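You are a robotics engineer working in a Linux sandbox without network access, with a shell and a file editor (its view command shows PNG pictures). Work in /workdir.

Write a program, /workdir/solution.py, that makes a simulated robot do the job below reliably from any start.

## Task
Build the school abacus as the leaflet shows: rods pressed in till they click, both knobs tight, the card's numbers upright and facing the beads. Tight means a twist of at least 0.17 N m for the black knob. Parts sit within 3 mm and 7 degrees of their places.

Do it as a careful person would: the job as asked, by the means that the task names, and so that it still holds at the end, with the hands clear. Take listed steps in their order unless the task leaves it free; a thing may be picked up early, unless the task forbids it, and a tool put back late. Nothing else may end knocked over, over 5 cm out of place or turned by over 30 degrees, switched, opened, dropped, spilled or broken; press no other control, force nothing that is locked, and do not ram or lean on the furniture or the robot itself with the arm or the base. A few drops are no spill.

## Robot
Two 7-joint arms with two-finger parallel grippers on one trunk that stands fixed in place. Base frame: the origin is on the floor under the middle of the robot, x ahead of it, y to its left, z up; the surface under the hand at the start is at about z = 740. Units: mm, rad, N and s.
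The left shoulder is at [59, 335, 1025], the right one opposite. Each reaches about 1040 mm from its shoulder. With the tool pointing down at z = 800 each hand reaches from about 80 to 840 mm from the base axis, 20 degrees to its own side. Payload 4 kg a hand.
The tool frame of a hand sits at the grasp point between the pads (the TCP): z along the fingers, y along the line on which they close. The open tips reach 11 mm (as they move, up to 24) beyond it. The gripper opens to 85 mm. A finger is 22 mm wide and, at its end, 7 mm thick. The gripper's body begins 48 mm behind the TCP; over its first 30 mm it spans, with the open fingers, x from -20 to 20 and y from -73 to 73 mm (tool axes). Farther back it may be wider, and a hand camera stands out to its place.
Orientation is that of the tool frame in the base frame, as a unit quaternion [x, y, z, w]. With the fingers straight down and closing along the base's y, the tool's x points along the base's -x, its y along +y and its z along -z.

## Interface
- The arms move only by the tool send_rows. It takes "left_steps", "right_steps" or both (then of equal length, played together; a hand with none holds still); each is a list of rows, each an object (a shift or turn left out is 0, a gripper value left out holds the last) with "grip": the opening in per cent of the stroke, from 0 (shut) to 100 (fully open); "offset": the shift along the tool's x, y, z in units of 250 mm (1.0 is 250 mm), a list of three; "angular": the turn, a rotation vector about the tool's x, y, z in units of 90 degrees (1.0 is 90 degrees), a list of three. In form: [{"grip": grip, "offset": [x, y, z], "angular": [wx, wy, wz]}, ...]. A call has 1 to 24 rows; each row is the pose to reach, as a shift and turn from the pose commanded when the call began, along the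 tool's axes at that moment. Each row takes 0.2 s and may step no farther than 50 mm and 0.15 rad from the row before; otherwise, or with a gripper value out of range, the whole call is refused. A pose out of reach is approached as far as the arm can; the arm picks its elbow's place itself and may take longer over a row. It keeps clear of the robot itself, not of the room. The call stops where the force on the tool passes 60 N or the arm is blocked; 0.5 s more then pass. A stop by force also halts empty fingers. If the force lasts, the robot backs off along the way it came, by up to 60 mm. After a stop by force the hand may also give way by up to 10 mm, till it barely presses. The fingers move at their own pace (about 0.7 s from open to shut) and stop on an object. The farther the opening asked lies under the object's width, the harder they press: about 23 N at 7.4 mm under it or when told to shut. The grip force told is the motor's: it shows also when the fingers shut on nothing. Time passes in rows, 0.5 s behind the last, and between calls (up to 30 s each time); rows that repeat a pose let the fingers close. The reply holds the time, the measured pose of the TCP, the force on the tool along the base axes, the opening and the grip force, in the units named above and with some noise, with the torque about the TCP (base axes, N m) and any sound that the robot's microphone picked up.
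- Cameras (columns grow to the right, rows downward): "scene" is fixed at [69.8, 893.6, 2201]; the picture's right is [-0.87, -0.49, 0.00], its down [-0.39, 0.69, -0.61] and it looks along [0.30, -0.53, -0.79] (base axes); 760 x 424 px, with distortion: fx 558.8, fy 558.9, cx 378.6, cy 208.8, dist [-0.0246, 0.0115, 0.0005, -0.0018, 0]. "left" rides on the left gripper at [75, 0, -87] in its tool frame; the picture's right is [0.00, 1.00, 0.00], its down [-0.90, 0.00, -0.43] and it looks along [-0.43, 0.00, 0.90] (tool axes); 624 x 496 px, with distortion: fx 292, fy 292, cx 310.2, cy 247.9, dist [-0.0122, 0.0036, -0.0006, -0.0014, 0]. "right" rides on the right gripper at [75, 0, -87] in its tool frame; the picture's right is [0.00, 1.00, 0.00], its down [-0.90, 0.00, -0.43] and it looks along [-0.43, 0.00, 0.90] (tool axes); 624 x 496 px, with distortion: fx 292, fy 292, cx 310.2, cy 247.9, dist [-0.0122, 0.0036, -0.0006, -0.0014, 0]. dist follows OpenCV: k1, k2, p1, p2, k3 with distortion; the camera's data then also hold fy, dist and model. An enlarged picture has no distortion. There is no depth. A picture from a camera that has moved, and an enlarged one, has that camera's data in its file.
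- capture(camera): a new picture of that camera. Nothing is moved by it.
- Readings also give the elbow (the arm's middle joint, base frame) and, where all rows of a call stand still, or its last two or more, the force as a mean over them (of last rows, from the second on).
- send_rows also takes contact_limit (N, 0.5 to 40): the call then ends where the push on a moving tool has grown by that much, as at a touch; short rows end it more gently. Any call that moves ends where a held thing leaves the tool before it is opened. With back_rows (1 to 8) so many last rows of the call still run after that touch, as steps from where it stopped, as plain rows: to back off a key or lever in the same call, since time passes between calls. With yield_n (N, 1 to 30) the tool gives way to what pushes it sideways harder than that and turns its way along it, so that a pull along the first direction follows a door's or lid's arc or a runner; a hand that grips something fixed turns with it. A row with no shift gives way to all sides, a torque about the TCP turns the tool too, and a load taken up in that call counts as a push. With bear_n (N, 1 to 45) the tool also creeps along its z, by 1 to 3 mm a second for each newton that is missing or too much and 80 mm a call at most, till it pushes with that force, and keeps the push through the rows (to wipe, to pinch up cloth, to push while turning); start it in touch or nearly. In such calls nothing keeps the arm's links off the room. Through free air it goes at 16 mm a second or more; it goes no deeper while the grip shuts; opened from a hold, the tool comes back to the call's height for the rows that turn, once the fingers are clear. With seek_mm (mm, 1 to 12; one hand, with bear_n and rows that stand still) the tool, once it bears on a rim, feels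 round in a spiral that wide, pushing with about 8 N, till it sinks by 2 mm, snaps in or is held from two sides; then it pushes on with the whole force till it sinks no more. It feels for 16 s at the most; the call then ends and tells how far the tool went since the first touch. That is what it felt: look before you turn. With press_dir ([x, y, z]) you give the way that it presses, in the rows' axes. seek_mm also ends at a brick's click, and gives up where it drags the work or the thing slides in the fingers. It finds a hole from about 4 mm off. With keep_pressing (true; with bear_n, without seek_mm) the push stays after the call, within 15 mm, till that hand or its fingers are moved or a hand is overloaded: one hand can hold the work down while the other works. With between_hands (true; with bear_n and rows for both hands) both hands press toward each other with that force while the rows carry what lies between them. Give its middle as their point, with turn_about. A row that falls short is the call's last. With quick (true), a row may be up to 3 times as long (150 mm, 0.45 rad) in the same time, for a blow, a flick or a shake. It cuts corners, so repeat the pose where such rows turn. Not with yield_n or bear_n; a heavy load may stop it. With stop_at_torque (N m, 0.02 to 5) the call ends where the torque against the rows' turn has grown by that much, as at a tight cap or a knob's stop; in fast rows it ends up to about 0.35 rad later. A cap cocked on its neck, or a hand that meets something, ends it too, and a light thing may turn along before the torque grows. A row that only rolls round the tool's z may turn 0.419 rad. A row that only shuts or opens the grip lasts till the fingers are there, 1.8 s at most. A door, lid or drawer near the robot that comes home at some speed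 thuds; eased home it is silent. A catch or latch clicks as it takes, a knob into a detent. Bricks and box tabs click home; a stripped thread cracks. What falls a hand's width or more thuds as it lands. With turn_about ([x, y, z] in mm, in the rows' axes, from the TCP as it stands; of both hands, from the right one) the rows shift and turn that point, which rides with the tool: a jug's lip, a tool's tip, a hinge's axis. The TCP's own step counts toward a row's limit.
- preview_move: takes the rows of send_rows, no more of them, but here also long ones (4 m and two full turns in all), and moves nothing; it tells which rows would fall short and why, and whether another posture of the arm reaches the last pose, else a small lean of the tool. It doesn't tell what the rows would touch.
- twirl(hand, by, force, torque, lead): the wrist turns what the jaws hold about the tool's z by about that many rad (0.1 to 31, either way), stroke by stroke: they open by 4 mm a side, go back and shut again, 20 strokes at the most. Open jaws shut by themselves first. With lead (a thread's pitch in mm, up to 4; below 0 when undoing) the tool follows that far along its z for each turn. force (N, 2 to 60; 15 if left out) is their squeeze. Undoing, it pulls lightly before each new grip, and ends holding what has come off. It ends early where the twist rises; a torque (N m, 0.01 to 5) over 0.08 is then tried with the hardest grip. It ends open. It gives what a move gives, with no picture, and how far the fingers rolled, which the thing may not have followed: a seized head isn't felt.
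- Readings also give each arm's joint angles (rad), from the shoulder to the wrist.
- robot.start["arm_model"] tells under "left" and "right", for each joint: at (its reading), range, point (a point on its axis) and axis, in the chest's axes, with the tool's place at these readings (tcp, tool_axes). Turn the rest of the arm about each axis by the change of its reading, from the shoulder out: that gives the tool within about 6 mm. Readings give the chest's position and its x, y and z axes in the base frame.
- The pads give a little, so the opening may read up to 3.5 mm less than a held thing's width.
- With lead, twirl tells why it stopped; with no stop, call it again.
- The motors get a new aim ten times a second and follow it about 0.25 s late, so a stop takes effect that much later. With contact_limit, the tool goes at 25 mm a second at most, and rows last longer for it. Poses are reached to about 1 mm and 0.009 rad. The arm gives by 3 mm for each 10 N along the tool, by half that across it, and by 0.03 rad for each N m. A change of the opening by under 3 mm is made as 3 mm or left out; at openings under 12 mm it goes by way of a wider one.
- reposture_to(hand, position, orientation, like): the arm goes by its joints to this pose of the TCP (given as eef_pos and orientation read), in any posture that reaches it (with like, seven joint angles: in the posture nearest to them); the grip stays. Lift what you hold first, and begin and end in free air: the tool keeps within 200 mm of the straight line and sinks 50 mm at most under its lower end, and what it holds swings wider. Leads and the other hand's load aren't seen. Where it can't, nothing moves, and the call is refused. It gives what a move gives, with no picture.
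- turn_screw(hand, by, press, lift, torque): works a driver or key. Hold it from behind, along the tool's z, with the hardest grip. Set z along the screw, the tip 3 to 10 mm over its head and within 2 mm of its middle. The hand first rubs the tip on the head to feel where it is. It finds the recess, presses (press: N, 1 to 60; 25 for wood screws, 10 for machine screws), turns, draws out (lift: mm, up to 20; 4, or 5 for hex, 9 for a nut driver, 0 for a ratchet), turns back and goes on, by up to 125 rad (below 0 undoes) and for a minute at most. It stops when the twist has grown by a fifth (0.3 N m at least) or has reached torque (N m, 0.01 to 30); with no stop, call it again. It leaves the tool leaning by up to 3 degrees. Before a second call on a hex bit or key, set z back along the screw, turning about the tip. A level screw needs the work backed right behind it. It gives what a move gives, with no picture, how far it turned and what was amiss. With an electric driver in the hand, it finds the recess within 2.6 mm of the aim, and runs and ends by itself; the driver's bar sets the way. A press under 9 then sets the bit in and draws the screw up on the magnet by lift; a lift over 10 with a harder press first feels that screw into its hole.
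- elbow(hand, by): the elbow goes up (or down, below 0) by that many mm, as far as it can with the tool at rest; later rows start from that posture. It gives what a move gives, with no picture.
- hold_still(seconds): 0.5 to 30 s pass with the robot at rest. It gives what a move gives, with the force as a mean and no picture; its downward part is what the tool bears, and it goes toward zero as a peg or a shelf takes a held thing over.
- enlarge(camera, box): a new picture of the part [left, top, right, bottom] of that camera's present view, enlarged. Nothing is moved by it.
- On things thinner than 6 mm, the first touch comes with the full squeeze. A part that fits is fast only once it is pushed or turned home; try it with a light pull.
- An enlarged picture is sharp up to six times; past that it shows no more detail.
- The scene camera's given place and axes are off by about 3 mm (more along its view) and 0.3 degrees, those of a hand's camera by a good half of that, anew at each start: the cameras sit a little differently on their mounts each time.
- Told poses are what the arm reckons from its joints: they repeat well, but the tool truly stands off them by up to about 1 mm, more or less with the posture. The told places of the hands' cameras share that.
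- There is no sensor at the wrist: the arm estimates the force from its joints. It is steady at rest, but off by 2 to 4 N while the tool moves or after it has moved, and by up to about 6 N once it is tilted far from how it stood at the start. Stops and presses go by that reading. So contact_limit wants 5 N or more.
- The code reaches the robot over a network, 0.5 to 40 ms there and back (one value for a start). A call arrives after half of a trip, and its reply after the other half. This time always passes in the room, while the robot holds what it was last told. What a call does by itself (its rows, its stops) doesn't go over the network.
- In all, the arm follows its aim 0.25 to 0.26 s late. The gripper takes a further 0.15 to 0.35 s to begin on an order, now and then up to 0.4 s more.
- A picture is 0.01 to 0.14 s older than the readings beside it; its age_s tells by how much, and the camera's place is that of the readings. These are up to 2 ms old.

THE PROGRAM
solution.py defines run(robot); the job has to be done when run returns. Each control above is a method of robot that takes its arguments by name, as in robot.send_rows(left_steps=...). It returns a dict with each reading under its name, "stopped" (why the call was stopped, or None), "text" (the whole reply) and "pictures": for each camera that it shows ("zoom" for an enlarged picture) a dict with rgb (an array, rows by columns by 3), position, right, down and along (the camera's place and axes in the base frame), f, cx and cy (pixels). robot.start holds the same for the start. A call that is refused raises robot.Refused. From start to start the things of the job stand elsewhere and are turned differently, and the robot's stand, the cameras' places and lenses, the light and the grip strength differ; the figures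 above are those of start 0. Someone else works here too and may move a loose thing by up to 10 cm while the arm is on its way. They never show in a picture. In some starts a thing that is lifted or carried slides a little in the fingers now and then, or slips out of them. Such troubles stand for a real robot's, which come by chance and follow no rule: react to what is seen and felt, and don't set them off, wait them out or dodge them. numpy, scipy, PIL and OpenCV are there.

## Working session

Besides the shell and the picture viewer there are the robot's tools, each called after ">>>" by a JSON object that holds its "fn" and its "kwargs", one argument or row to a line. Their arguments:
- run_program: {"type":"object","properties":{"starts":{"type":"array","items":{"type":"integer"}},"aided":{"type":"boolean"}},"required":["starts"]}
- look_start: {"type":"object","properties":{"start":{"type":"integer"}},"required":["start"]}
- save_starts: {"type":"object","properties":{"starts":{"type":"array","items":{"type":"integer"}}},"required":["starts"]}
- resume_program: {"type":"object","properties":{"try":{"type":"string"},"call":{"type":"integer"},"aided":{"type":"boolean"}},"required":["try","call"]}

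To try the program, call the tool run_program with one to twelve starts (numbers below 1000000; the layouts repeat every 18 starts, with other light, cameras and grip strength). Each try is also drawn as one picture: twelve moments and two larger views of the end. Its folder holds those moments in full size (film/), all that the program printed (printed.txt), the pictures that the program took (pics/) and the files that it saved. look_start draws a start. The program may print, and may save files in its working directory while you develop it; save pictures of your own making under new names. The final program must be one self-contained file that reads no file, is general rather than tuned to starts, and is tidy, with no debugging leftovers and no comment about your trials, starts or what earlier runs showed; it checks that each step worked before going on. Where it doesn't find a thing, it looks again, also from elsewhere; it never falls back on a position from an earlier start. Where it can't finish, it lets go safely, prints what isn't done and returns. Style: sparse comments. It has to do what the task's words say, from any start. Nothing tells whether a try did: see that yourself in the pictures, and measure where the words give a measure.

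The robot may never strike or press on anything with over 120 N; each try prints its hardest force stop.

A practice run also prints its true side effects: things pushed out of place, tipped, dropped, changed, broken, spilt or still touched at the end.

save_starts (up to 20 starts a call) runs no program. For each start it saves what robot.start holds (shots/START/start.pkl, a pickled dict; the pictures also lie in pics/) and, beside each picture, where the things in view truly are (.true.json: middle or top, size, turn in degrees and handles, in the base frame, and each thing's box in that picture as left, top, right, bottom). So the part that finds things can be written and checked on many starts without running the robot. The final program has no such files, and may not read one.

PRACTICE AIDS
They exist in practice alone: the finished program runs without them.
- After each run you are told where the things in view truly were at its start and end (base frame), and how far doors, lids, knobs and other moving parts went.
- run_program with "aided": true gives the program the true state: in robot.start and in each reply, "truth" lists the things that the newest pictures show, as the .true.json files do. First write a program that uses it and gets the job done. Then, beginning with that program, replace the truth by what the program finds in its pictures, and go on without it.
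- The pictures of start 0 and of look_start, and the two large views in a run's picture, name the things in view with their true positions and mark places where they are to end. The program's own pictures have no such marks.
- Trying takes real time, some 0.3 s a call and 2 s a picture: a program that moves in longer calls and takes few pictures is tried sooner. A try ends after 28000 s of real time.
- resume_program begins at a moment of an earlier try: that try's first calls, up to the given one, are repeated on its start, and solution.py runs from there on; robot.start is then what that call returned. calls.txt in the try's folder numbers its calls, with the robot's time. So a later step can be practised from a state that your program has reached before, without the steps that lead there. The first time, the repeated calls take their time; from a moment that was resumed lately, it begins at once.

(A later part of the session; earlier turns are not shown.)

```bash
cd /workdir; cat src/d_bench.py; cat t_via.py; cat fake.py; cat trace.py
```

```text
NEAR_SURVEY = [(-160, 200), (60, 200), (60, -200), (-160, -200)]
ROD_SURVEY = [(-62, -250), (-62, 30), (-190, 0), (-190, -300), (-120, 300), (-120, -480)]
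WIDE_SURVEY = [(-60, -380), (150, -300), (120, 0), (-200, 0), (150, 300), (-60, 400)]


class Bench:
    """What is known of the table, and how to move and look over it."""

    def __init__(self, robot):
        self.robot = robot
        self.left, self.right = self.arms = Arm(robot, "left"), Arm(robot, "right")
        self.kit = None
        self.loose, self.phantoms, self.surveyed = [], [], False
        self.rods, self.spare_rods = set(), HOLDER_HOLES
        self.stacks = dict.fromkeys(COLUMNS, 0)
        self.rail_on, self.card = False, "at rest"
        self.knobs = set()
        self.parked = set()
        self.oriented = set()

    def relief(self, about=None, skip=None):
        blocks = [(*TRAY, TRAY_W), ((-39, 55), (-142, 142), -10), ((-32, 48), (-135, 135), 0),
                  ((-102, -70), (-356, -185), 4), ((78, 102), (-341, -199), -10)]
        blocks += [((-104, -81), (v - 5, v + 5), -14) for v in (-48, 48)]
        discs = [(u, v, 3, -14) for u, v in PEGS]
        discs += [(0, v, radius, w) for v in POSTS for radius, w in ((10, POST_W), (6, STUD_W))]
        discs += [(HOLDER[0] + 1, HOLDER[1] + v, 6, 70) for v in self.spare_rods]
        discs += [(0, COLUMNS[colour], 5, ROD_W) for colour in self.rods]
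        discs += [(0, COLUMNS[colour], 15, 14 * count) for colour, count in self.stacks.items() if count]
        discs += [(0, v, 13, STUD_W + 14) for v in self.knobs]
        blocks += [((-11, 11), (-132, 132), RAIL_W) if self.rail_on else ((-104, -81), (-133, 133), -4)]
        blocks += {"at rest": [((85, 104), (-368, -172), 104)], "in hand": [],
                   "fitted": [((22, 50), (-97, 97), 112)]}[self.card]
        for thing in self.loose:
            if skip is None or not alike(thing, skip, 14):
                u, v, w = self.kit.local(thing.p)
                discs.append((u, v, 15, w + 12) if thing.axis is not None else (u, v, 18, -2))
        return Relief(self.kit, blocks, discs, 175 if about is None else max(175, self.kit.local(about)[0] + 20))

    def park(self, arm):
        if arm not in self.parked:
            self.route(arm, Pose(arm.shoulder + vec(320, arm.sign * 190, 25), -arm.sign * 60 * DEG, 0.0))
            self.parked.add(arm)

    def use(self, arm):
        """Clear the table of the other arm, and go by this arm's reckoning of the kit's place."""
        self.kit = arm.kit or self.kit
        self.park(self.right if arm is self.left else self.left)
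        self.parked.discard(arm)

    def travel(self, arm, goal, **options):
        self.use(arm)
        self.route(arm, goal, **options)

    def route(self, arm, goal, load=None, gap=None, pace=45.0):
        if load is None and arm.tangled():
            self.untangle(arm)
        for again in (True, False):
            if arm.move(*self.way(arm, goal, load, gap), gap=gap, pace=pace):
                return
            if not (arm.fell_short and again):
                break
            if load is None:
                self.untangle(arm)
        arm.shunned += [goal] * arm.fell_short
        raise Trouble("the arm was stopped on its way")

    def untangle(self, arm):
        """Free an empty arm whose wrist or shoulder has tipped over or run to its end."""
        hub = arm.shoulder + 430 * heading(arm.bearing(arm.p))
        hub[2] = self.kit.origin[2] + 280
        arm.rise(np.clip(self.kit.origin[2] + 200 - arm.p[2], 0, None))
        arm.move(arm.aim._replace(p=hub))
        for p in (hub, arm.shoulder + vec(430, 0, 60)):
            if arm.reposture(p):
                break
        self.oriented.discard(arm)

    def way(self, arm, goal, load, gap):
        """Up, over whatever stands between, and down to the goal; nearer the shoulder if need be."""
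        relief = self.relief(max(goal.p, arm.aim.p, key=lambda p: self.kit.local(p)[0]))
        skin = hand_points(*{round(arm.gap), round(gap or arm.gap)})
        skin = skin if load is None else np.concatenate([skin, load])
        hub = arm.shoulder + 450 * heading(arm.bearing((arm.aim.p + goal.p) / 2))

        def drawn_in(pose, by):
            way = (hub - pose.p) * (1, 1, 0)
            return shifted(pose, way * min(1, by / (np.linalg.norm(way) + 1e-6)))

        def safe_height(pose):
            lowest = (skin @ tool_axes(pose.yaw, pose.lean)[2]).min()
            return max(pose.p[2] - relief.room(pose, skin, 8) + 8, self.kit.origin[2] + 10 - lowest)

        for pull in (0, 70, 400):
            ends = [arm.aim, drawn_in(arm.aim, pull), drawn_in(goal, pull), goal] if pull else [arm.aim, goal]
            stops = [arm.aim]
            for leg in zip(ends, ends[1:]):
                level = max(safe_height(pose) for pose in between(*leg, 12.0, 0.1))
                stops += [shifted(pose, max(0, level - pose.p[2]) * UP) for pose in leg]
            stops.append(goal)
            if all(arm.strain(pose, slack=True) < math.inf
                   for leg in zip(stops, stops[1:]) for pose in between(*leg, 30.0, 0.2)):
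                break
        stops = [b for a, b in zip(stops, stops[1:])
                 if np.linalg.norm(b.p - a.p) + 100 * (abs(b.yaw - a.yaw) + abs(b.lean - a.lean)) > 0.5]
        return stops[:-1] + [goal]

    def viewpoint(self, arm, spots, relief, tilt=22 * DEG, unlike=(), yaws=None, near=170, sides=circle(12)):
        """A pose from which the spots show, seen from another side than in the poses given as unlike."""
        middle = spots.mean(axis=0)
        taken = [(pose.p + tool_axes(pose.yaw, pose.lean) @ arm.eye_at - middle)[:2] for pose in unlike]
        yaws = yaws or [arm.aim.yaw] + [arm.bearing(middle) + turn * DEG for turn in (-90, -45, 0, 45, 90)]
        options = []
        for distance, side, yaw, lean in product((near, near + 50, near + 110), sides, yaws, (0, 12, 25, 40)):
            eye = middle + distance * (math.sin(tilt) * side + math.cos(tilt) * UP)
            pose = holding(eye, yaw, lean * DEG, arm.eye_at)
            cost = arm.strain(pose) + distance / 60 + abs(yaw - arm.aim.yaw) + np.linalg.norm(pose.p - arm.p) / 300
            cost += (lean / 40) ** 2 + sum(8 * max(0, unit(other) @ side[:2] + 0.45) for other in taken)
            if cost < math.inf and arm.pixels(spots, pose)[1]:
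                options.append((cost, pose, eye))
        best, least = None, math.inf
        for cost, pose, eye in sorted(options, key=lambda option: option[0]):
            if cost < least and relief.room(pose, hand_points(round(arm.gap)), 8) > 12:
                cost += 20 * (1 - relief.sees(eye, spots))
                if cost < least:
                    best, least = pose, cost
        if best is None:
            raise Trouble("there is no place to look from")
        return best

    def look_at(self, arm, spots, frame=None, skip=None, **options):
        pose = self.viewpoint(arm, spots, self.relief(spots.mean(axis=0), skip), **options)
        self.travel(arm, pose)
        return arm.look(spots if frame is None else frame)

    def search(self, arm, spots, find, what, **options):
        """What find makes of a picture of the spots; where it finds nothing, the hand looks from elsewhere."""
        poses = []
        for _ in range(3):
            found = find(self.look_at(arm, spots, unlike=poses, **options))
            if found is not None:
                return found
            poses.append(arm.aim)
            options = {**options, "near": 230}
        raise Trouble(f"{what} is not to be seen")

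    def labels(self, margin=0):
        return self.kit.at([(LABEL_U + du, v + dv, 1) for v in COLUMNS.values()
                            for du in (-6 - margin, 4 + margin) for dv in (-13 - margin, 13 + margin)])

    def nearer(self, p):
        return min(self.arms, key=lambda arm: np.linalg.norm(p - arm.shoulder))

    def look_for_kit(self):
        for y, arm in product((None, 0, 200), self.arms):
            if y is not None:
                arm.move(Pose(vec(440, arm.sign * (200 + y), 1060), arm.aim.yaw, 0.0))
            self.kit = find_kit(arm.look())
            if self.kit is not None:
                return
        raise Trouble("the abacus's base is not to be seen")

    def calibrate(self, arm):
        views, poses = [], []
        for turn in (125, 60, 0, -80):
            yaws = [arm.bearing(self.kit.origin) - arm.sign * (turn + more) * DEG for more in (0, -15, 15, -30, 30)]
            views.append(self.look_at(arm, self.labels(), self.labels(10), yaws=yaws, unlike=poses[-1:],
                                      near=190, tilt=16 * DEG))
            poses.append(arm.aim)
            if len(views) == 1:
                self.kit = find_kit(views[0]) or self.kit
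        fit = fit_eye(views, self.kit)
        if fit is None:
            raise Trouble("the base's labels are not to be seen")
        arm.eye_turn, arm.eye_shift, arm.kit = fit
        self.kit = arm.kit
        self.oriented.add(arm)

    def orient(self, arm):
        """Find the base anew, for it has play in its frame."""
        def find(view):
            found = find_labels(view, self.kit)
            return row_place(found, self.kit.yaw) if len(found) >= 3 else None

        self.use(arm)
        row = self.search(arm, self.labels(), find, "the base", frame=self.labels(8), near=190, tilt=18 * DEG)
        self.kit = arm.kit = Kit(row.at(-LABEL_U, 0, -LABEL_W), row.yaw)
        self.oriented.add(arm)

    def overlook(self, u, v):
        """Aim a camera at that place from high above; the arm that has it."""
        place = self.kit.at(u, v, 0)
        # Close to the trunk the hand stays farther out, or the elbow would swing over the shoulder.
        back = np.interp(place[0], [380, 500], [18, 0]) * DEG
        eye, arm = self.kit.at(u + 350 * math.tan(back), v, 350), self.nearer(place)
        pose = holding(eye, self.kit.yaw, 25 * DEG - back, arm.eye_at)
        while arm.strain(pose) == math.inf and pose.p[0] > 300:
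            pose = shifted(pose, -20 * heading(arm.bearing(pose.p)))
        self.travel(arm, pose)
        return arm

    def survey(self, u, v):
        view, relief = self.overlook(u, v).look(), self.relief(self.kit.at(FAR, 0, 0))
        for thing in spot_things(view, self.kit):
            fresh = not any(alike(thing, other, 22) for other in self.loose + self.phantoms)
            if fresh and self.is_loose(thing, view.eye, relief):
                self.loose.append(thing)

    def is_loose(self, thing, eye, relief):
        """False for labels, threaded beads, the print on the card and the leaflet, and the like."""
        sight = unit(eye - thing.p)
        if not relief.sees(eye, (thing.p + 45 * sight / sight[2])[None]):
            return False
        if thing.kind == "knob":
            return self.kit.local(thing.p)[0] < 220
        v, count = COLUMNS[thing.kind], self.stacks[thing.kind]
        fixed = [(LABEL_U, v + side, 0) for side in (-8, 8)] + [(0, v, 14 * k + 7) for k in range(count)]
        return np.linalg.norm(np.cross(self.kit.at(fixed) - eye, sight), axis=1).min() > 14

    def survey_table(self):
        if not self.surveyed:
            self.loose = []
            for u, v in NEAR_SURVEY:
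                self.survey(u, v)
            self.surveyed = True

    def known(self, kind):
        """The loose things of a kind; where none is known, the table is searched anew."""
        self.survey_table()
        for place in NEAR_SURVEY + WIDE_SURVEY:
            if not any(thing.kind == kind for thing in self.loose):
                self.survey(*place)
        things = [thing for thing in self.loose if thing.kind == kind]
        if not things:
            self.phantoms = []
            raise Trouble(f"no {kind} part is to be seen")
        return things

    def forget(self, thing):
        self.loose = [other for other in self.loose if not alike(thing, other, 14)]

    def inspect(self, arm, thing):
        """Look at a thing from close by; None if it is not there."""
        views, poses = [], []
        count, tilt = (3, 30 * DEG) if thing.kind == "knob" else (2, 22 * DEG)
        while len(views) < count:
            views.append(self.look_at(arm, thing.p + 16 * circle(8) + 6 * UP, thing.p + 36 * circle(8),
                                      skip=thing, unlike=poses, tilt=tilt))
            poses.append(arm.aim)
        self.forget(thing)
        seen = fit_thing(thing.kind, views, thing.p, self.relief(thing.p))
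        if seen is None:
            self.phantoms.append(thing)
        else:
            self.forget(seen)
            self.loose.append(seen)
        return seen

    def inspect_rod(self, near):
        arm, views, poses = self.nearer(near.p), [], []
        while len(views) < 3:
            spots = near.p + 8 * UP + np.outer(np.linspace(-50, 50, 9), near.axis)
            views.append(self.look_at(arm, spots, near.p + 80 * circle(8), unlike=poses, near=190, tilt=26 * DEG))
            poses.append(arm.aim)
        return fit_rod(views, self.relief(near.p))

    def find_rod(self):
        """A rod that lies loose; None if none is to be seen."""
        self.survey_table()
        for u, v in ROD_SURVEY:
            view = self.overlook(u, v).look(self.kit.at([(u - 40, v - 200, TRAY_W), (u + 230, v + 200, TRAY_W)]))
            relief = self.relief()
            for near in spot_rods(view, self.kit):
                line = near.p + np.outer(np.linspace(-30, 30, 7), near.axis)
                # The card's edge and the standing rods shine, too.
                if relief.sees(view.eye, view.on_level(view.project(line), self.kit.origin[2] + 16), 4) > 0.5:
                    rod = self.inspect_rod(near)
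                    if rod is not None:
                        return rod
        return None
from fake import *
for i in (2,17,0,13,5,1,3,11,4,6,16,14):
    job=Job(Fake(i)); job.kit=kit=true_kit(i); out=[]
    for k,colour in enumerate(COLUMNS):
        job.spare_rods=HOLDER_HOLES[:4-k]; hole=job.spare_rods[-1]; holder=Kit(kit.at(HOLDER),0); row=[]
        for arms in ((job.left,),(job.right,)):
            job.arms=arms
            try: plan=job.plan_carry(Kit(holder.at(0.7, hole, 32), holder.yaw),Kit(kit.at(0, COLUMNS[colour], 58), kit.yaw), 13, 0, 26, 6, turns=True)
            except Trouble: row.append('-'); continue
            via = plan.above._replace(p=kit.at(45, -150, plan.above.p[2] - kit.origin[2] + 12))
            row.append('%s%.1f/l%d/via%.1f'%(arms[0].side[0],plan.cost,round(plan.above.lean/DEG),plan.grasp.arm.effort(via,70)))
        out.append(' '.join(row)); job.rods.add(colour)
    print(i,kit.origin[:2],' | '.join(out))
from devlib import *
import devlib, time, copy, traceback
G=devlib.__dict__
class Refused(Exception): pass
class Fake:
    Refused=Refused
    def __init__(s,i):
        s.start=pickle.load(open(f'shots/{i}/start.pkl','rb')); s.r={k:v for k,v in s.start.items() if k!='pictures'}
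        s.t=0; s.width=0; s.calls=0; s.worst=0
    def send_rows(s,left_steps=None,right_steps=None,**o):
        side='left' if left_steps else 'right'; rows=left_steps or right_steps
        assert len(rows)<=24
        p=np.array(s.r[side+'_eef_pos']); R=Rotation.from_quat(s.r[side+'_orientation'])
        lo,lr=np.zeros(3),Rotation.identity()
        for row in rows:
            off=250*np.array(row.get('offset',[0,0,0.])); rot=Rotation.from_rotvec(np.array(row.get('angular',[0,0,0.]))*math.pi/2)
            assert np.linalg.norm(off-lo)<=50 and (rot*lr.inv()).magnitude()<=0.15
            lo,lr=off,rot
            if 'grip' in row: s.r[side+'_finger_gap']=max(row['grip']*0.85,s.width if row['grip']==0 else 0); s.width=s.width if row['grip']==0 else 0
        s.r[side+'_eef_pos']=(p+R.apply(lo)).tolist(); s.r[side+'_orientation']=(R*lr).as_quat().tolist()
        s.t+=0.2*len(rows)+0.5; s.calls+=1
        return dict(s.r,stopped=None,text='heard: snap' if o.get('contact_limit',0)>=20 else '')
    def reposture_to(s,hand,position,orientation,like):
        s.r[hand+'_eef_pos'],s.r[hand+'_orientation'],s.r[hand+'_joint angles']=position,orientation,like
        return dict(s.r,stopped=None,text='')
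    def twirl(s,hand,**o):
        s.r[hand+'_finger_gap']=33; s.width=0
        return dict(s.r,stopped='x',text='the twist at the wrist rose')
def play(i,seed=0,knobs=None,verbose=True):
    rng=np.random.default_rng(seed+i); robot=Fake(i); kit=true_kit(i); T={}
    for c in ('scene','left','right'):
        for t in json.load(open(f'shots/{i}/pics/000_{c}.true.json'))['things']:
            if 'bead' in t['name']: T[tuple(t['centre'])]=t
    world=[]
    for t in T.values():
        p=np.array(t['centre'],float)+(0,0,1)*np.array(t['tilt']==90); tilt=t['tilt']%180; tilt=min(tilt,180-tilt)*DEG; u,v,_=kit.local(p)
        az=(t['yaw']+90)*DEG+math.pi/2
        if 0<tilt<80*DEG: az=[math.pi,0,math.pi/2,-math.pi/2][int(np.argmax([-132-u,u-148,v-380,-380-v]))]+rng.uniform(-0.55,0.55)
        world.append(Thing(t['name'].split()[0],p,math.cos(tilt)*UP+math.sin(tilt)*heading(az)))
    job=Job(robot); job.kit=kit
    def rk():
        while True:
            u,v=rng.uniform(-175,70),rng.uniform(-430,-150); p=kit.at(u,v,0); R=job.relief(); h=R.height(p)
            if R.height(p,14)<=h and h<753 and all(np.linalg.norm((p-t.p)[:2])>27 for t in world): return vec(p[0],p[1],h+9)
    for k in range(2): world.append(Thing('knob',rk(),UP*(1 if rng.random()<0.7 else -1)))
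    log=[]
    def setup():
        for a in job.arms: a.kit=kit
        job.loose=[Thing(t.kind,vec(*t.p[:2],754),None) for t in world]
    job.set_up=setup
    def st_():
        if not job.surveyed: setup(); job.surveyed=True
    job.survey_table=st_
    fh=job.feel_height; job.feel_height=lambda p:fh(p)*0
    G['count_beads']=lambda v,k,c:job.stacks[c]
    Arm.look=lambda self,points=None: 1
    Arm.resync0=getattr(Arm,'resync0',Arm.resync)
    def resync(self):
        if hasattr(self,'aim'):
            yaw=self.aim.yaw; Arm.resync0(self); self.aim=self.aim._replace(yaw=yaw+wrap(self.aim.yaw-yaw))
        else: Arm.resync0(self)
    Arm.resync=resync
    G['find_labels']=lambda view,k,span=5:[(v,kit.at(LABEL_U,v,LABEL_W)) for v in COLUMNS.values()]
    G['find_holder']=lambda view,k:Kit(kit.at(HOLDER),0); G['find_rail']=lambda view,near:near; G['find_card']=lambda view,near:Kit(near.at(-1.5,0,0),0)
    G['track']=lambda view,thing,*a,**k:(thing.p,1.0)
    G['fit_thing']=lambda kind,views,near,k:min((t for t in world if t.kind==kind),key=lambda t:np.linalg.norm(t.p-near))
    st={}
    take0=job.take
    def take(grasp,*a):
        robot.width=grasp.width; take0(grasp,*a)
        g=grasp; log.append('%s%d%s'%(g.arm.side[0],round(g.pose.lean/DEG),'' if g.cost<2.5 else '(%.0f)'%g.cost))
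    job.take=take
    pick0=job.pick
    def pick(thing,grasp):
        pick0(thing,grasp); world[:]=[t for t in world if t is not thing]; st['axis']=thing.axis@grasp.arm.axes
    job.pick=pick
    pr0=job.plan_relay
    def pr(thing,on):
        t0=time.time(); plan=pr0(thing,on); st['plan']=plan
        log.append('[%s %s tilt %.0f %s %.0fs]'%(thing.kind,kit.local(thing.p)[:2].round().astype(int),math.acos(thing.axis[2])/DEG,plan and 'down %.0f c%.1f'%(plan.above.lean/DEG,plan.cost),time.time()-t0)); return plan
    job.plan_relay=pr
    relay0=job.relay
    def relay(thing,direct):
        m=relay0(thing,direct)
        if m is None: return m
        a=st['plan'].grasp.arm.axes@st['axis']
        a=a*np.sign(a[2]) if m.kind!='knob' else a
        a=UP if a[2]>(0.75 if m.kind=='knob' else 0.4) else unit(a*(1,1,0)) if abs(a[2])<0.4 else -UP if a[2]<-0.75 else None
        world.append(Thing(m.kind,vec(*m.p[:2],752+extent(m.kind,a[2])),a)); return m
    job.relay=relay
    mv=Arm.__dict__.get('move0') or Arm.move; Arm.move0=mv
    def move(self,*goals,**o):
        for a,b in zip((self.aim,)+goals,goals):
            if any(self.strain(p,True)==math.inf for p in between(a,b,30,0.2)): log.append('UNREACH%s'%np.round([*b.p,b.yaw/DEG,b.lean/DEG])); break
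        return mv(self,*goals,**o)
    Arm.move=move
    J=G['Job']; G['Job']=lambda r:job
    t0=time.time()
    try: run(robot)
    finally: G['Job']=J
    print(i,kit.origin[:2],'sim %.0f cpu %.0f calls %d'%(robot.t,time.time()-t0,robot.calls),' '.join(log),flush=True)
if __name__=='__main__':
    for i in eval(sys.argv[1]): play(i,int(sys.argv[2]) if len(sys.argv)>2 else 0)


# ---- dev tracer
import time as _t, pickle as _pk
_T=open('trace.txt','w'); _LOG=[]; _J=[]; _S=dict(n=0,t=0,pic=None,truth=None,job=None,depth=0)
def _w(*a): print('%4d %5.0f'%(_S['n'],_S['t']),' '*_S['depth'],*a,file=_T,flush=True)
def _loc(p):
    k=_S['job'].kit
    return '(%.1f %.1f %.1f)'%tuple(k.local(np.array(p,float)) if k else p)
def _f(x):
    if isinstance(x,Thing): return '%s%s%s'%(x.kind,_loc(x.p),'' if x.axis is None else ' t%.0f/%.0f'%(math.acos(np.clip(x.axis[2],-1,1))/DEG,math.atan2(x.axis[1],x.axis[0])/DEG))
    if isinstance(x,Pose): return '%s y%.0f l%.0f'%(_loc(x.p),x.yaw/DEG,x.lean/DEG)
    if isinstance(x,Kit): return 'K%s %.2f'%(_loc(x.origin),x.yaw/DEG)
    if isinstance(x,Arm): return x.side[0]
    if isinstance(x,Grasp): return 'G[%s c%.1f %s hold%s gap%s]'%(x.arm.side[0],x.cost,_f(x.pose),np.round(x.hold,1),x.gap)
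    if isinstance(x,Plan): return 'P[c%.1f %s above %s sink %s]'%(x.cost,_f(x.grasp),_f(x.above),x.sink and round(x.sink))
    if isinstance(x,(float,np.floating)): return '%.2f'%x
    if isinstance(x,(str,int)) or x is None: return str(x)
    if isinstance(x,tuple): return ' '.join(map(_f,x))
    if isinstance(x,View): return 'pic%s'%x.no
    return '.'
class _Robot:
    def __init__(s,r): s._r=r; s.start=r.start; s.Refused=r.Refused
    def __getattr__(s,name):
        def call(**k):
            _S['n']+=1
            try: r=getattr(s._r,name)(**k)
            except s.Refused as e: _w('REFUSED',name,e); raise
            _S['t']=r.get('time_s',_S['t'])
            for sd in ('left','right'):
                j=r.get(sd+'_joint angles')
                if j and j!=_S.get(sd):
                    _J.append((_S['n'],sd,j,r[sd+'_eef_pos'],r[sd+'_orientation']))
                    if j[5]<0.25 and (_S.get(sd) or [0]*5+[1])[5]>=0.25: _w('WRIST',sd,np.round(j,2),_loc(r[sd+'_eef_pos']))
                    _S[sd]=j
            extra=[l for l in r['text'].split('\n') if l and not l.startswith(('left_','right_','chest','time_s'))]
            if r.get('pictures'):
                _S['truth']=r.get('truth')
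            elif extra and not (len(extra)==1 and 'changed by as much as was asked' in extra[0]): _w('  !',name,' | '.join(extra)[:420])
            return r
        return call
_vi=View.__init__
def _view(s,picture,white,*a):
    _vi(s,picture,white,*a); s.no=_S['n']; s.truth=_S['truth']
    _LOG.append(dict(no=s.no,white=white,eye=a,kit=_S['job'] and _S['job'].kit and tuple(_S['job'].kit),truth=s.truth,
        picture=dict(picture,rgb=cv2.imencode('.jpg',picture['rgb'],[1,97,cv2.IMWRITE_JPEG_SAMPLING_FACTOR,cv2.IMWRITE_JPEG_SAMPLING_FACTOR_444])[1]),
        arms=_S['job'] and {a.side:(a.p,a.axes,a.gap) for a in _S['job'].arms},notes=[]))
View.__init__=_view
def _note(view,*a):
    for e in _LOG[::-1]:
        if e['no']==view.no: e['notes'].append(a); return
def _plain(x): return [_plain(y) for y in x] if isinstance(x,(tuple,list)) else x if isinstance(x,(np.ndarray,str,float,int,type(None))) else None
def _wrapf(name):
    f=globals()[name]
    def g(*a,**k):
        r=f(*a,**k); views=[v for x in a for v in (x if isinstance(x,list) else [x]) if isinstance(v,View)]
        for v in views: _note(v,name,_plain(a),_plain(r))
        ex=''
        t=r[0] if isinstance(r,tuple) and isinstance(r[0],Thing) else r
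        if name=='track': ex='d=%s'%np.round(r[0]-a[1].p,1)
        if isinstance(t,Thing) and views[-1].truth:
            T=[x for x in views[-1].truth if t.kind in x['name']]
            if T: x=min(T,key=lambda x:np.linalg.norm(t.p-x['centre'])); ex+=' err=%s t%s'%(np.round(t.p-x['centre'],1),x['tilt'])
        _w(name,'pic%d'%views[0].no,'->',_f(r),ex); return r
    globals()[name]=g
def _wrapm(cls,name,post=None,pre=True):
    f=getattr(cls,name)
    def g(s,*a,**k):
        n0=_S['n']
        if pre: _w(name,*map(_f,a))
        _S['depth']+=pre
        try: r=f(s,*a,**k)
        except Exception as e: _w('XX',name,repr(e)); raise
        finally: _S['depth']-=pre
        if post and not (name=='survey_table' and _S['n']==n0): _w(name,'=',post(s,r,*a))
        return r
    setattr(cls,name,g)
for _n in ('fit_rod','fit_thing','track','find_holder','find_rail','find_card','count_beads'): _wrapf(_n)
for _n in ('attempt','take','carry','put_back','survey','untangle','inspect'): _wrapm(Job,_n)
_wrapm(Job,'feel_in',lambda s,r,*a:_loc(s.held.grasp.arm.p))
_wrapm(Job,'feel_height',lambda s,r,*a:_f(r),False)
_wrapm(Job,'orient',lambda s,r,arm,*a:'%s %s %.2f'%(arm.side,s.kit.origin.round(2),s.kit.yaw/DEG),False)
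_wrapm(Job,'calibrate',lambda s,r,arm:'%s %s %s %.2f'%(arm.side,arm.eye_shift.round(1),s.kit.origin.round(2),s.kit.yaw/DEG),False)
_wrapm(Job,'survey_table',lambda s,r:' '.join(map(_f,s.loose)),False)
for _n in ('plan_relay','plan_rod_relay','find_rod'): _wrapm(Job,_n,lambda s,r,*a:_f(r),False)
_sr=spot_rods
def spot_rods(view,kit):
    r=_sr(view,kit); _w('spot_rods','pic%d'%view.no,*map(_f,r)); return r
_wrapm(Arm,'lower',lambda s,r,z,*a:'%s z%.1f (asked %.1f) F%s gap%.1f'%(_loc(s.p),r,z,s.force,s.gap),False)
_wrapm(Arm,'grip',lambda s,r,g:'%s -> %.1f at %s F%s'%(g,s.gap,_loc(s.p),s.force),False)
_ji=Job.__init__
def _job(s,robot): _ji(s,robot); _S['job']=s
Job.__init__=_job
_run=run
def run(robot):
    t0=_t.time()
    try: _run(_Robot(robot))
    finally:
        _pk.dump(_LOG,open('log.pkl','wb')); _pk.dump(_J,open('joints.pkl','wb')); print('real',round(_t.time()-t0),'sim',_S['t'],'calls',_S['n'])
```

```bash
cd /workdir; cat src/b_vision.py src/b_vision2.py
```

```text
# The kit, in its own frame: origin in the middle of the row of holes on the base's top,
# u toward the card's slot, v toward the red rod, w up.
BASE_TOP = 774.0
TRAY_W, TABLE_W = -22.0, -34.0
COLUMNS = {"red": 72.0, "yellow": 24.0, "green": -24.0, "blue": -72.0}
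BEADS = {"red": 3, "yellow": 2, "green": 4, "blue": 2}
TRAY, FAR = ((-132, 148), (-380, 380)), 400
POSTS, POST_W, STUD_W, ROD_W = (-118.0, 118.0), 71.0, 91.0, 78.0
HOLDER, HOLDER_HOLES = (-86.2, -270.4, 4.0), (-70.0, -23.33, 23.33, 70.0)
RAIL_REST, RAIL_HOLES = (-92.0, 0.0, -4.0), (-118.0, -72.0, -24.0, 24.0, 72.0, 118.0)
SLOT_U, SLOT_W = 35.5, -14.0
CARD_REST, CARD_PITCH, FIELDS_W = (88.7, -270.0, TRAY_W), 47.5, 112.7
RAIL_W, KNOB_W, PITCH, ROD_HALF = 81.0, 99.0, 1.0, 46.0
FLOORS = (TABLE_W, TRAY_W, -10.0, -4.0, 0.0, 4.0)
PEGS = [(u, v) for u in (-95, -25, 45, 115) for v in (205, 268, 331)] + [(-13, -228), (-13, -306)]
LABEL_U, LABEL_W, LABEL_AREA = -22.85, 0.4, 310.0
TINT = {"red": 0.1, "yellow": 0.14, "green": 0.08, "blue": 0.08}
HUE_LEVEL = {"red": 0.46, "yellow": 0.56, "green": 0.2, "blue": 0.2}


# A round part: radius and height of its corners and their rounding; radius and height of a ring on its face.
Shape = namedtuple("Shape", "corners rounding ring width")
KNOB = Shape(((12.3, 5.2), (9.0, 9.0)), 0.0, (9.0, 8.7), 25.0)
BEAD = Shape(((9.3, 2.5),), 4.5, (5.3, 6.9), 28.0)
LEVEL = math.cos(13 * DEG)

# axis: the way that its top faces; None until it has been seen from close by.
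Thing = namedtuple("Thing", "kind p axis")


class Kit(namedtuple("Kit", "origin yaw")):
    @property
    def axes(self):
        return np.column_stack([heading(self.yaw), heading(self.yaw + 90 * DEG), UP])

    def at(self, *local):
        return self.origin + np.array(local[0] if len(local) == 1 else local, float) @ self.axes.T

    def local(self, p):
        return (p - self.origin) @ self.axes


class View:
    """A picture with its camera's geometry; white is the colour that the table has in this camera."""

    def __init__(self, picture, white, turn=np.eye(3), shift=np.zeros(3)):
        self.picture = picture
        told = np.array([picture["right"], picture["down"], picture["along"]], float)
        self.told = Rotation.from_matrix(told).as_matrix()
        self.axes = turn @ self.told
        self.eye = np.array(picture["position"]) + shift @ self.told
        self.f = picture["f"]
        self.K = np.array([[self.f, 0, picture["cx"]], [0, picture.get("fy", self.f), picture["cy"]], [0, 0, 1]])
        self.dist = np.array(picture.get("dist", np.zeros(5)), float)
        self.rgb = cv2.GaussianBlur((picture["rgb"] / white).astype(np.float32), (0, 0), 0.8)
        self.grey = self.rgb.mean(axis=2)
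        self.height, self.width = self.grey.shape

    def project(self, points):
        points = np.asarray(points, float)
        c = (points - self.eye) @ self.axes.T
        x, y = np.moveaxis(c[..., :2] / np.maximum(c[..., 2:], 1.0), -1, 0)
        k1, k2, p1, p2, k3 = self.dist
        r2 = np.minimum(x * x + y * y, 3.0)
        scale = 1 + r2 * (k1 + r2 * (k2 + r2 * k3))
        x, y = (x * scale + 2 * p1 * x * y + p2 * (r2 + 2 * x * x),
                y * scale + p1 * (r2 + 2 * y * y) + 2 * p2 * x * y)
        return np.stack([self.K[0, 0] * x + self.K[0, 2], self.K[1, 1] * y + self.K[1, 2]], axis=-1)

    def sights(self, pixels):
        flat = cv2.undistortPoints(np.asarray(pixels, float).reshape(-1, 1, 2), self.K, self.dist)[:, 0]
        return unit(np.column_stack([flat, np.ones(len(flat))])).reshape(np.shape(pixels)[:-1] + (3,))

    def rays(self, pixels):
        return self.sights(pixels) @ self.axes

    def on_level(self, pixels, z):
        rays = self.rays(pixels)
        return self.eye + rays * (z - self.eye[2]) / np.minimum(rays[..., 2:], -0.02)

    def shows(self, points, margin=2):
        x, y = np.moveaxis(self.project(points), -1, 0)
        return (x > margin) & (x < self.width - 1 - margin) & (y > margin) & (y < self.height - 1 - margin)

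    def sample(self, image, points):
        pixels = self.project(points).astype(np.float32)
        rows = pixels.reshape(-1, pixels.shape[-2], 2)
        values = cv2.remap(image, rows[..., 0], rows[..., 1], cv2.INTER_LINEAR, borderMode=cv2.BORDER_REPLICATE)
        return values.reshape(pixels.shape[:-1] + image.shape[2:])

    def hue(self, colour):
        """Positive where the picture has one of the kit's four colours."""
        r, g, b = np.moveaxis(self.rgb, 2, 0)
        if colour == "red":
            share = (r - np.maximum(g, b)) / (r + 0.04)
        elif colour == "yellow":
            share = np.minimum((np.minimum(r, g) - b) / (g + 0.04), 0.56 + 2 * (g - 0.62 * r) / (r + 0.04))
            share = np.minimum(share, 0.56 + 2 * (r - 0.9 * g) / (g + 0.04))
        elif colour == "green":
            share = (g - np.maximum(r, b)) / (g + 0.06)
        else:
            share = (b - np.maximum(r, g)) / (b + 0.06)
        return share - HUE_LEVEL[colour]


def white_of(picture):
    """The colour of the table: the brighter part of what lies in front of the hand."""
    rgb = cv2.blur(picture["rgb"], (5, 5))[:285:3, ::3].reshape(-1, 3).astype(float) + 1
    cast = np.median(rgb / rgb.mean(axis=1, keepdims=True), axis=0)
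    level = (rgb / cast).min(axis=1)
    bright = level > np.percentile(level, 85)
    return np.median(rgb[bright], axis=0)


def disc(radius):
    return cv2.getStructuringElement(cv2.MORPH_ELLIPSE, (2 * radius + 1,) * 2)


def blobs(mask, least=12):
    contours, _ = cv2.findContours(mask.astype(np.uint8), cv2.RETR_EXTERNAL, cv2.CHAIN_APPROX_NONE)
    return [c[:, 0].astype(float) for c in contours if cv2.contourArea(c) >= least]


def patches(view, colour, z):
    """Middle, area and convexity of each patch of that colour, as if it lay on the level z."""
    found = []
    for contour in blobs(view.hue(colour) > 0):
        if contour.min() < 1 or (contour.max(axis=0) > vec(view.width, view.height) - 2).any():
            continue
        middle = contour.mean(axis=0)
        outline = view.on_level(contour + 0.5 * unit(contour - middle + 1e-6), z)[:, :2].astype(np.float32)
        m = cv2.moments(outline)
        if m["m00"] > 1:
            hull = cv2.contourArea(cv2.convexHull(outline))
            found.append((vec(m["m10"] / m["m00"], m["m01"] / m["m00"], z), m["m00"], m["m00"] / hull))
    return found


def find_kit(view):
    """The kit's rough place, from the four colour labels on the base."""
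    seen = {c: [p for p, area, _ in patches(view, c, BASE_TOP) if 0.4 < area / LABEL_AREA < 1.5] for c in COLUMNS}
    best, best_error = None, 12.0
    for first, last in (("red", "blue"), ("red", "green"), ("yellow", "blue")):
        for a in seen[first]:
            for b in seen[last]:
                yaw = math.atan2(b[0] - a[0], a[1] - b[1])
                kit = Kit(np.zeros(3), yaw)
                kit = Kit((a + b) / 2 - kit.at(LABEL_U, (COLUMNS[first] + COLUMNS[last]) / 2, 0), yaw)
                error = sum(min([8.0] + [np.linalg.norm(p - kit.at(LABEL_U, v, 0)) for p in seen[c]])
                            for c, v in COLUMNS.items())
                if error < best_error and abs(yaw) < 60 * DEG:
                    best, best_error = kit, error
    return best


def top_view(view, kit, step):
    """A grid over the table, and which of its points show clear of the fingers."""
    grid = kit.at(np.stack(np.meshgrid(np.arange(-240, FAR, step), np.arange(-640, 640, step), [TRAY_W + 2],
                                       indexing="ij"), axis=-1)[:, :, 0])
    sights = (grid - view.eye) @ view.axes.T
    return grid, view.shows(grid) & (sights[..., 1] < CLEAR_OF_FINGERS * sights[..., 2])


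def spot_things(view, kit):
    """Kind and rough middle of each bead and knob in a wide picture."""
    grid, shown = top_view(view, kit, 2)
    bright = np.where(shown, view.sample(view.rgb.max(axis=2), grid), 0).astype(np.float32)
    near, far = (cv2.morphologyEx(bright, cv2.MORPH_CLOSE, disc(radius)) for radius in (3, 11))
    masks = {colour: view.sample(view.hue(colour), grid) > 0 for colour in COLUMNS}
    masks["knob"] = (near < 0.58 * far) & (near < 0.5) & (view.sample(np.ptp(view.rgb, axis=2), grid) < 0.06)
    whole = cv2.erode(shown.astype(np.uint8), disc(6))
    found = []
    for kind, mask in masks.items():
        mask = cv2.morphologyEx((mask & shown).astype(np.uint8), cv2.MORPH_CLOSE, disc(3))
        depth = 2 * cv2.distanceTransform(mask, cv2.DIST_L2, 5)
        smooth = cv2.GaussianBlur(depth, (0, 0), 1.5)
        while smooth.max() > 5:
            cell = np.unravel_index(smooth.argmax(), smooth.shape)
            if (5 if kit.local(grid[cell])[0] < 240 else 7.5) < depth[cell] < 21 and whole[cell]:
                found.append(Thing(kind, grid[cell], None))
            cv2.circle(smooth, (int(cell[1]), int(cell[0])), 10, 0, -1)
    return found


def shape_of(kind):
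    return KNOB if kind == "knob" else BEAD


def alike(thing, other, within):
    return thing.kind == other.kind and np.linalg.norm((thing.p - other.p)[:2]) < within


def extent(kind, along):
    """How far a part reaches from its middle in a direction; along is that direction's share along its axis."""
    shape, along = shape_of(kind), np.minimum(np.abs(along), 1.0)
    return np.max([r * np.sqrt(1 - along ** 2) + h * along for r, h in shape.corners], axis=0) + shape.rounding


def square_to(direction):
    return np.linalg.svd(direction[None])[2][1:]


def nearest_blob(view, kind, near):
    """Where the line of sight to the part that shows nearest to a point meets that point's level."""
    plane = square_to(near - view.eye)
    steps = np.arange(-40, 40, 0.5)
    grid = near + steps[:, None, None] * plane[0] + steps[:, None] * plane[1]
    if kind == "knob":
        grey = view.sample(view.grey, grid)
        mask = (grey < 0.6 * np.percentile(grey, 60)) & (view.sample(np.ptp(view.rgb, axis=2), grid) < 0.09)
    else:
        mask = view.sample(view.hue(kind), grid) > 0
    cover = cv2.filter2D((mask & view.shows(grid)).astype(np.float32), -1, disc(26) / disc(26).sum())
    cell = np.unravel_index((cover - np.linalg.norm(grid - near, axis=2) / 120).argmax(), cover.shape)
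    return view.on_level(view.project(grid[cell]), near[2]) if cover[cell] > 0.3 else None


def edge_images(view, kind):
    """One image that rises across the part's outline, and one that shows the ring on its face."""
    shade = np.log(view.grey + 0.15)
    if kind == "knob":
        return shade, shade
    # A bead's glossy rim mirrors the table and keeps only a faint tint.
    tint = cv2.blur(view.hue(kind), (3, 3)) + HUE_LEVEL[kind]
    return -0.5 * np.clip(tint / (2 * TINT[kind]), 0, 1), shade


def match(view, images, kind, p, axis, blur):
    """For each guess of a part's middle and axis: how well its outline and its ring lie on edges."""
    shape = shape_of(kind)
    plane = square_to(p.mean(axis=0) - view.eye)
    normal = circle(32)[:, :2] @ plane
    along = axis @ normal.T
    across = unit(normal - along[..., None] * axis[:, None] + 1e-9)
    corners = np.array(shape.corners)
    corner = corners[(np.stack([np.sqrt(np.abs(1 - along ** 2)), np.abs(along)], axis=-1) @ corners.T).argmax(axis=-1)]
    rim = (p[:, None] + corner[..., :1] * across + shape.rounding * normal
           + corner[..., 1:] * np.sign(along)[..., None] * axis[:, None])
    rise = view.sample(images[0], rim + blur * normal) - view.sample(images[0], rim - blur * normal)
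    radius, height = shape.ring
    face = p + height * np.sign((axis * (view.eye - p)).sum(axis=1, keepdims=True)) * axis
    first = unit(np.cross(axis, plane[0] + 0.01 * plane[1]))
    spokes = circle(24)[:, :2] @ np.stack([first, np.cross(axis, first)], axis=1)
    outer, inner = (view.sample(images[1], face[:, None] + (radius + way) * spokes) for way in (blur, -blur))
    ring = np.minimum(np.abs(outer - inner), 0.25).mean(axis=1)
    return np.clip(rise, -0.2, 0.5).mean(axis=1) + (1.0 if kind == "knob" else 0.6) * ring


def bore_shade(view, p, axis):
    """How dark a knob's face is in the middle against the ring round it; 1 if the face is turned away."""
    if axis @ unit(view.eye - p) < 0.3:
        return 1.0
    plane = square_to(axis)
    face = p + 9 * axis + np.concatenate([[[0, 0]], 1.2 * circle(6)[:, :2]])[:, None] @ plane
    middle = view.sample(view.grey, face + 1.2 * circle(12)[:, :2] @ plane).mean(axis=1)
    ring = np.median(view.sample(view.grey, face + 6 * circle(24)[:, :2] @ plane), axis=1)
    return float(((middle + 0.01) / (ring + 0.01)).min())


def fit_thing(kind, views, near, relief):
    """A bead or knob at rest near a point, from views of several sides; None unless its shape fits."""
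    middles = [nearest_blob(view, kind, near) for view in views]
    if any(middle is None for middle in middles):
        return None
    begin = np.mean(middles, axis=0)
    floors = relief.floors(begin) or [relief.kit.origin[2] + TRAY_W]
    images = [edge_images(view, kind) for view in views]
    rng, fits = np.random.default_rng(0), []
    for floor, axis in product(floors, [UP, UP, *unit(circle(6) + UP), *circle(8)[:4]]):
        best, spread = np.tile(np.concatenate([begin[:2], [0], axis]), (15, 1)), vec(2.5, 2.5, 0.6, 0.25, 0.25, 0.25)
        for blur in (2.0, 1.5, 1.1, 0.8, 0.6, 0.5, 0.5, 0.5):
            x = np.concatenate([best, best.repeat(9, axis=0) + spread * rng.standard_normal((135, 6))])
            axes = unit(x[:, 3:])
            p = np.column_stack([x[:, :2], floor + extent(kind, axes[:, 2]) + x[:, 2]])
            score = np.mean([match(*seen, kind, p, axes, blur) for seen in zip(views, images)], axis=0)
            order = np.argsort(0.008 * x[:, 2] ** 2 - score)
            best, spread = x[order[:15]], 0.7 * spread
        fits.append((score[order[0]] - 0.008 * best[0, 2] ** 2, p[order[0]], axes[order[0]], floor))
    score, p, axis, floor = max(fits, key=lambda fit: fit[0] + 0.02 * (abs(fit[2][2]) > LEVEL))
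    if score < 0.2:
        return None
    axis = axis * np.sign(axis[2])
    if kind == "knob":
        above, below = (min(bore_shade(view, p, way) for view in views) for way in (axis, -axis))
        axis = -axis if above < min(below, 0.55) else axis
    if abs(axis[2]) > LEVEL:
        p, axis = vec(p[0], p[1], floor + extent(kind, 1.0)), UP * np.sign(axis[2])
    return Thing(kind, p, axis)
```

```bash
cd /workdir; cat src/b_vision3.py src/b_vision4.py
```

```text
def ring_marks(radius, count=24):
    """Points of a level outline about the origin, and their outward normals."""
    return radius * circle(count), circle(count)


def box_marks(deep, wide, count=8):
    shares = np.linspace(-0.75, 0.75, count)
    points = [(side * deep / 2, s * wide / 2, 0) for side in (-1, 1) for s in shares]
    points += [(s * deep / 2, side * wide / 2, 0) for side in (-1, 1) for s in shares]
    return np.array(points), np.repeat([(-1.0, 0, 0), (1, 0, 0), (0, -1, 0), (0, 1, 0)], count, axis=0)


def settle(view, image, place, marks, span):
    """Shift a level outline by up to span till the image rises most across it; its middle and the median rise."""
    points, normals = (part @ place.axes.T for part in marks)
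    middle, step = place.origin, max(span / 6, 0.3)
    grid = np.array([(a, b, 0) for a in range(-6, 7) for b in range(-6, 7)], float)
    while step > 0.03:
        guesses = middle + step * grid
        reach = max(0.45, step) * normals
        rise = (view.sample(image, guesses[:, None] + points + reach)
                - view.sample(image, guesses[:, None] + points - reach))
        best = np.tanh(2 * rise).mean(axis=1).argmax()
        middle, step = guesses[best], step / 3
    whole = view.shows(middle + points, 3).all()
    return middle, float(np.percentile(rise[best], 25)) if whole else 0.0


def row_place(found, yaw):
    """The frame in which points that were found lie at their places along its v; yaw is kept if one is alone."""
    along, points = (np.array(part) for part in zip(*found))
    if len(found) > 1:
        way = (along - along.mean()) @ (points - points.mean(axis=0))
        yaw = math.atan2(-way[0], way[1])
    return Kit(points.mean(axis=0) - along.mean() * heading(yaw + 90 * DEG), yaw)


def find_labels(view, kit, span=5.0):
    """The place along the base and the middle of each label that shows whole."""
    found = []
    for colour, v in COLUMNS.items():
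        image = -np.clip(view.hue(colour), -0.25, 0.25)
        middle, quality = settle(view, image, Kit(kit.at(LABEL_U, v, LABEL_W), kit.yaw), box_marks(12, 26), span)
        if quality > 0.12:
            found.append((v, middle))
    return found


def fit_eye(views, kit):
    """How the camera truly sits on its mount, from views of the labels from several sides."""
    sights = [[(vec(LABEL_U, v, LABEL_W), unit(view.axes @ (p - view.eye))) for v, p in find_labels(view, kit)]
              for view in views]
    if sum(len(s) >= 2 for s in sights) < 3:
        return None

    def misfit(x):
        turn = Rotation.from_rotvec(x[:3]).as_matrix()
        place = Kit(vec(x[6], x[7], BASE_TOP + x[8]), x[9])
        errors = [x[:3] / (0.15 * DEG), x[3:6] / (1.5, 1.5, 2.5), x[8:9] / 0.6, x[10:] / 0.2]
        for k, view in enumerate(views):
            eye = view.picture["position"] + x[3:6] @ view.told + x[10 + 3 * k:13 + 3 * k]
            errors += [np.cross(turn @ view.told @ (place.at(label) - eye), sight) / 0.08 for label, sight in sights[k]]
        return np.concatenate(errors)

    guess = np.concatenate([np.zeros(6), kit.origin[:2], [0, kit.yaw], np.zeros(3 * len(views))])
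    x = least_squares(misfit, guess, loss="soft_l1", f_scale=2.0, x_scale="jac").x
    return Rotation.from_rotvec(x[:3]).as_matrix(), x[3:6], Kit(vec(x[6], x[7], BASE_TOP + x[8]), x[9])


def find_card(view, near):
    """The middle and the turn of the row of number fields on the card, which is about at near."""
    places, rays = (1.5 - np.arange(4)) * CARD_PITCH, []
    v, w = np.meshgrid(np.arange(-36, 36, 0.25), np.arange(-40, 40, 0.25))
    for colour, place in zip(COLUMNS, places):
        grid = near.at(np.stack([0 * v, v + place, w], axis=-1))
        mask = (view.sample(view.hue(colour), grid) > 0) & view.shows(grid)
        mask = cv2.morphologyEx(mask.astype(np.uint8), cv2.MORPH_CLOSE, disc(8))
        hulls = [cv2.convexHull(c.astype(np.float32)) for c in blobs(mask, 4000)]
        fields = [cv2.moments(h) for h in hulls if 34 * 4 < np.ptp(h[:, 0, 0]) < 52 * 4]
        if not fields:
            return None
        m = max(fields, key=lambda m: m["m01"] / m["m00"])
        rays.append(unit(near.at(0, place - 36 + m["m10"] / m["m00"] / 4, m["m01"] / m["m00"] / 4 - 40) - view.eye))

    def misfit(x):
        return np.cross(Kit(x[:3], x[3]).at(np.outer(places, (0, 1, 0))) - view.eye, rays).ravel()

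    fit = least_squares(misfit, [*near.origin, near.yaw])
    return Kit(fit.x[:3], fit.x[3]) if np.abs(fit.fun).max() < 1.5 else None


def track(view, thing):
    """Shift a part on its level till it fits the picture; its middle and its score."""
    images, rng = edge_images(view, thing.kind), np.random.default_rng(0)
    best, spread = np.tile(thing.p, (15, 1)), vec(2, 2, 0)
    for blur in (2.0, 1.5, 1.1, 0.8, 0.6, 0.5, 0.5, 0.5):
        p = np.concatenate([best, best.repeat(19, axis=0) + spread * rng.standard_normal((285, 3))])
        score = match(view, images, thing.kind, p, np.tile(thing.axis, (len(p), 1)), blur)
        best, spread = p[np.argsort(-score)[:15]], 0.6 * spread
    return best[0], float(score.max())


def count_beads(view, kit, colour):
    """How many beads sit on a rod: the far side of each one's top shows over those under it."""
    foot, hue = kit.at(0, COLUMNS[colour], 0), view.hue(colour)
    away = math.atan2(*(foot - view.eye)[1::-1])
    ring = np.array([radius * heading(away + side * turn * DEG)
                     for radius in (7, 8.5, 10) for side in (-1, 1) for turn in (35, 45, 55)])
    shares = [(view.sample(hue, foot + 14 * (k + 1) * UP + ring) > 0).mean() for k in range(BEADS[colour])]
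    return next((k for k, share in enumerate(shares) if share < 0.4), len(shares))


def find_holder(view, kit):
    r, _, b = np.moveaxis(view.rgb, 2, 0)
    bare = -2 * np.clip((r - b) / (r + 0.1), 0, 0.3)
    middle, quality = settle(view, bare, Kit(kit.at(HOLDER), kit.yaw), box_marks(31, 170, 14), 6.0)
    return Kit(middle, kit.yaw) if quality > 0.15 else None


def find_rail(view, near):
    """The middle of the rail's top and its turn, from its holes."""
    shade = np.log(view.grey + 0.15)
    holes = [(v, *settle(view, shade, Kit(near.at(0, v, 0), near.yaw), ring_marks(4.1), 6.0)) for v in RAIL_HOLES]
    found = [(v, p) for v, p, quality in holes if quality > 0.2]
    return row_place(found, near.yaw) if len(found) >= 4 else None


def shine(view, near):
    """The blue of a picture, in which steel stands out from wood, smoothed to suit things at that distance."""
    blur = 0.5 * view.f / np.linalg.norm(near - view.eye)
    return cv2.GaussianBlur(np.log(view.rgb[..., 2] + 0.1), (0, 0), blur)


def match_rod(view, image, p, axis):
    """For each guess of a rod's middle and axis: how well it lies on a bright ridge of its length."""
    stations = np.concatenate([np.linspace(-42, 42, 22), [-52, -49, -46, 46, 49, 52]])
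    line, normal = p[:, None] + stations[:, None] * axis[:, None], unit(np.cross(axis, view.eye - p))[:, None]
    across = np.array([view.sample(image, line + way * normal) for way in (-4.2, -2.6, -1, 0, 1, 2.6, 4.2)])
    ridge = np.clip(across[2:5].max(axis=0) - np.maximum(across[1], across[5]), -0.05, 0.2)
    outline = np.clip(across[[0, 6]] - across[[1, 5]], -0.05, 0.15).mean(axis=0)
    tint = np.ptp(view.sample(view.rgb, line), axis=2) / (view.sample(view.grey, line) + 0.05)
    fit = (ridge + outline * (ridge > 0.02)) * np.clip(1.6 - 6 * tint, 0, 1) * view.shows(line)
    return fit[:, :22].mean(axis=1) - 0.3 * np.maximum(fit[:, 22:], 0).mean(axis=1)


def rod_ends(p, axis):
    return p[..., None, :] + vec(-ROD_HALF, ROD_HALF)[:, None] * axis[..., None, :]


def refine_rod(views, ends, spread):
    """From guesses of a rod's two ends to the rod that fits the views best, and its score."""
    images, rng = [shine(view, ends[0, 0]) for view in views], np.random.default_rng(0)
    for scale in 0.75 ** np.arange(9):
        p, axis = ends.mean(axis=1), unit(ends[:, 1] - ends[:, 0])
        score = np.mean([match_rod(*seen, p, axis) for seen in zip(views, images)], axis=0)
        best = np.argsort(-score)[:20]
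        rod, p, axis = Thing("rod", p[best[0]], axis[best[0]]), p[best].repeat(15, 0), axis[best].repeat(15, 0)
        noise = scale * rng.standard_normal((len(p), 2, 4)) * (np.arange(len(p)) % 15 > 0)[:, None, None]
        ends = rod_ends(p + 10 * noise[:, 0, 3:] * axis, axis) + spread * noise[..., :3]
    return rod, float(score.max())


def spot_rods(view, kit):
    """Where a rod may lie in a picture, as if it lay on the tray; the likeliest place first."""
    grid, shown = top_view(view, kit, 1)
    ridges = cv2.morphologyEx(view.sample(shine(view, kit.origin), grid), cv2.MORPH_TOPHAT, disc(3)) > 0.11
    grey = view.sample(np.ptp(view.rgb, axis=2) / (view.grey + 0.05), grid) < 0.2
    lines = cv2.HoughLinesP((ridges & grey & shown).astype(np.uint8), 1, DEG, 20, minLineLength=28, maxLineGap=6)
    found = []
    for x1, y1, x2, y2 in [] if lines is None else lines.reshape(-1, 4):
        ends = grid[[y1, y2], [x1, x2]]
        offsets = [(ends.mean(axis=0) - rod.p, rod.axis) for rod, _ in found]
        if not any(abs(far @ axis) < ROD_HALF and np.linalg.norm(np.cross(far, axis)) < 4 for far, axis in offsets):
            found.append(refine_rod([view], ends[None], vec(1.2, 1.2, 0)))
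    return [rod for rod, score in sorted(found, key=lambda fit: -fit[1]) if score > 0.05 and kit.local(rod.p)[0] < 135]


def fit_rod(views, relief):
    """The rod that shows in all these close views; None unless its shape fits."""
    fits, heights = [], relief.kit.origin[2] + np.concatenate([np.arange(-32, 12, 2), np.arange(12, 70, 3)])
    for view in views:
        for rod in spot_rods(view, relief.kit)[:2]:
            pixels = view.project(rod_ends(rod.p, rod.axis))
            ends = np.array([view.on_level(pixels, z) for z in heights])
            fits.append(refine_rod(views, np.array(list(product(ends[:22, 0], ends[:, 1]))
                                                   + list(product(ends[22:, 0], ends[:22, 1]))), 1.0))
    rod, score = max(fits, key=lambda fit: fit[1], default=(None, 0))
    if score < 0.14 or abs(rod.axis[2]) > 0.9:
        return None
    # The shine lies over the rod's middle.
    rod = rod._replace(p=rod.p - 2.4 * UP)
    floors = [floor for floor in relief.floors(rod.p) if abs(rod.p[2] - floor - 3) < 4 and abs(rod.axis[2]) < 0.075]
    return Thing("rod", vec(*rod.p[:2], max(floors) + 3), unit(rod.axis * (1, 1, 0))) if floors else rod
```

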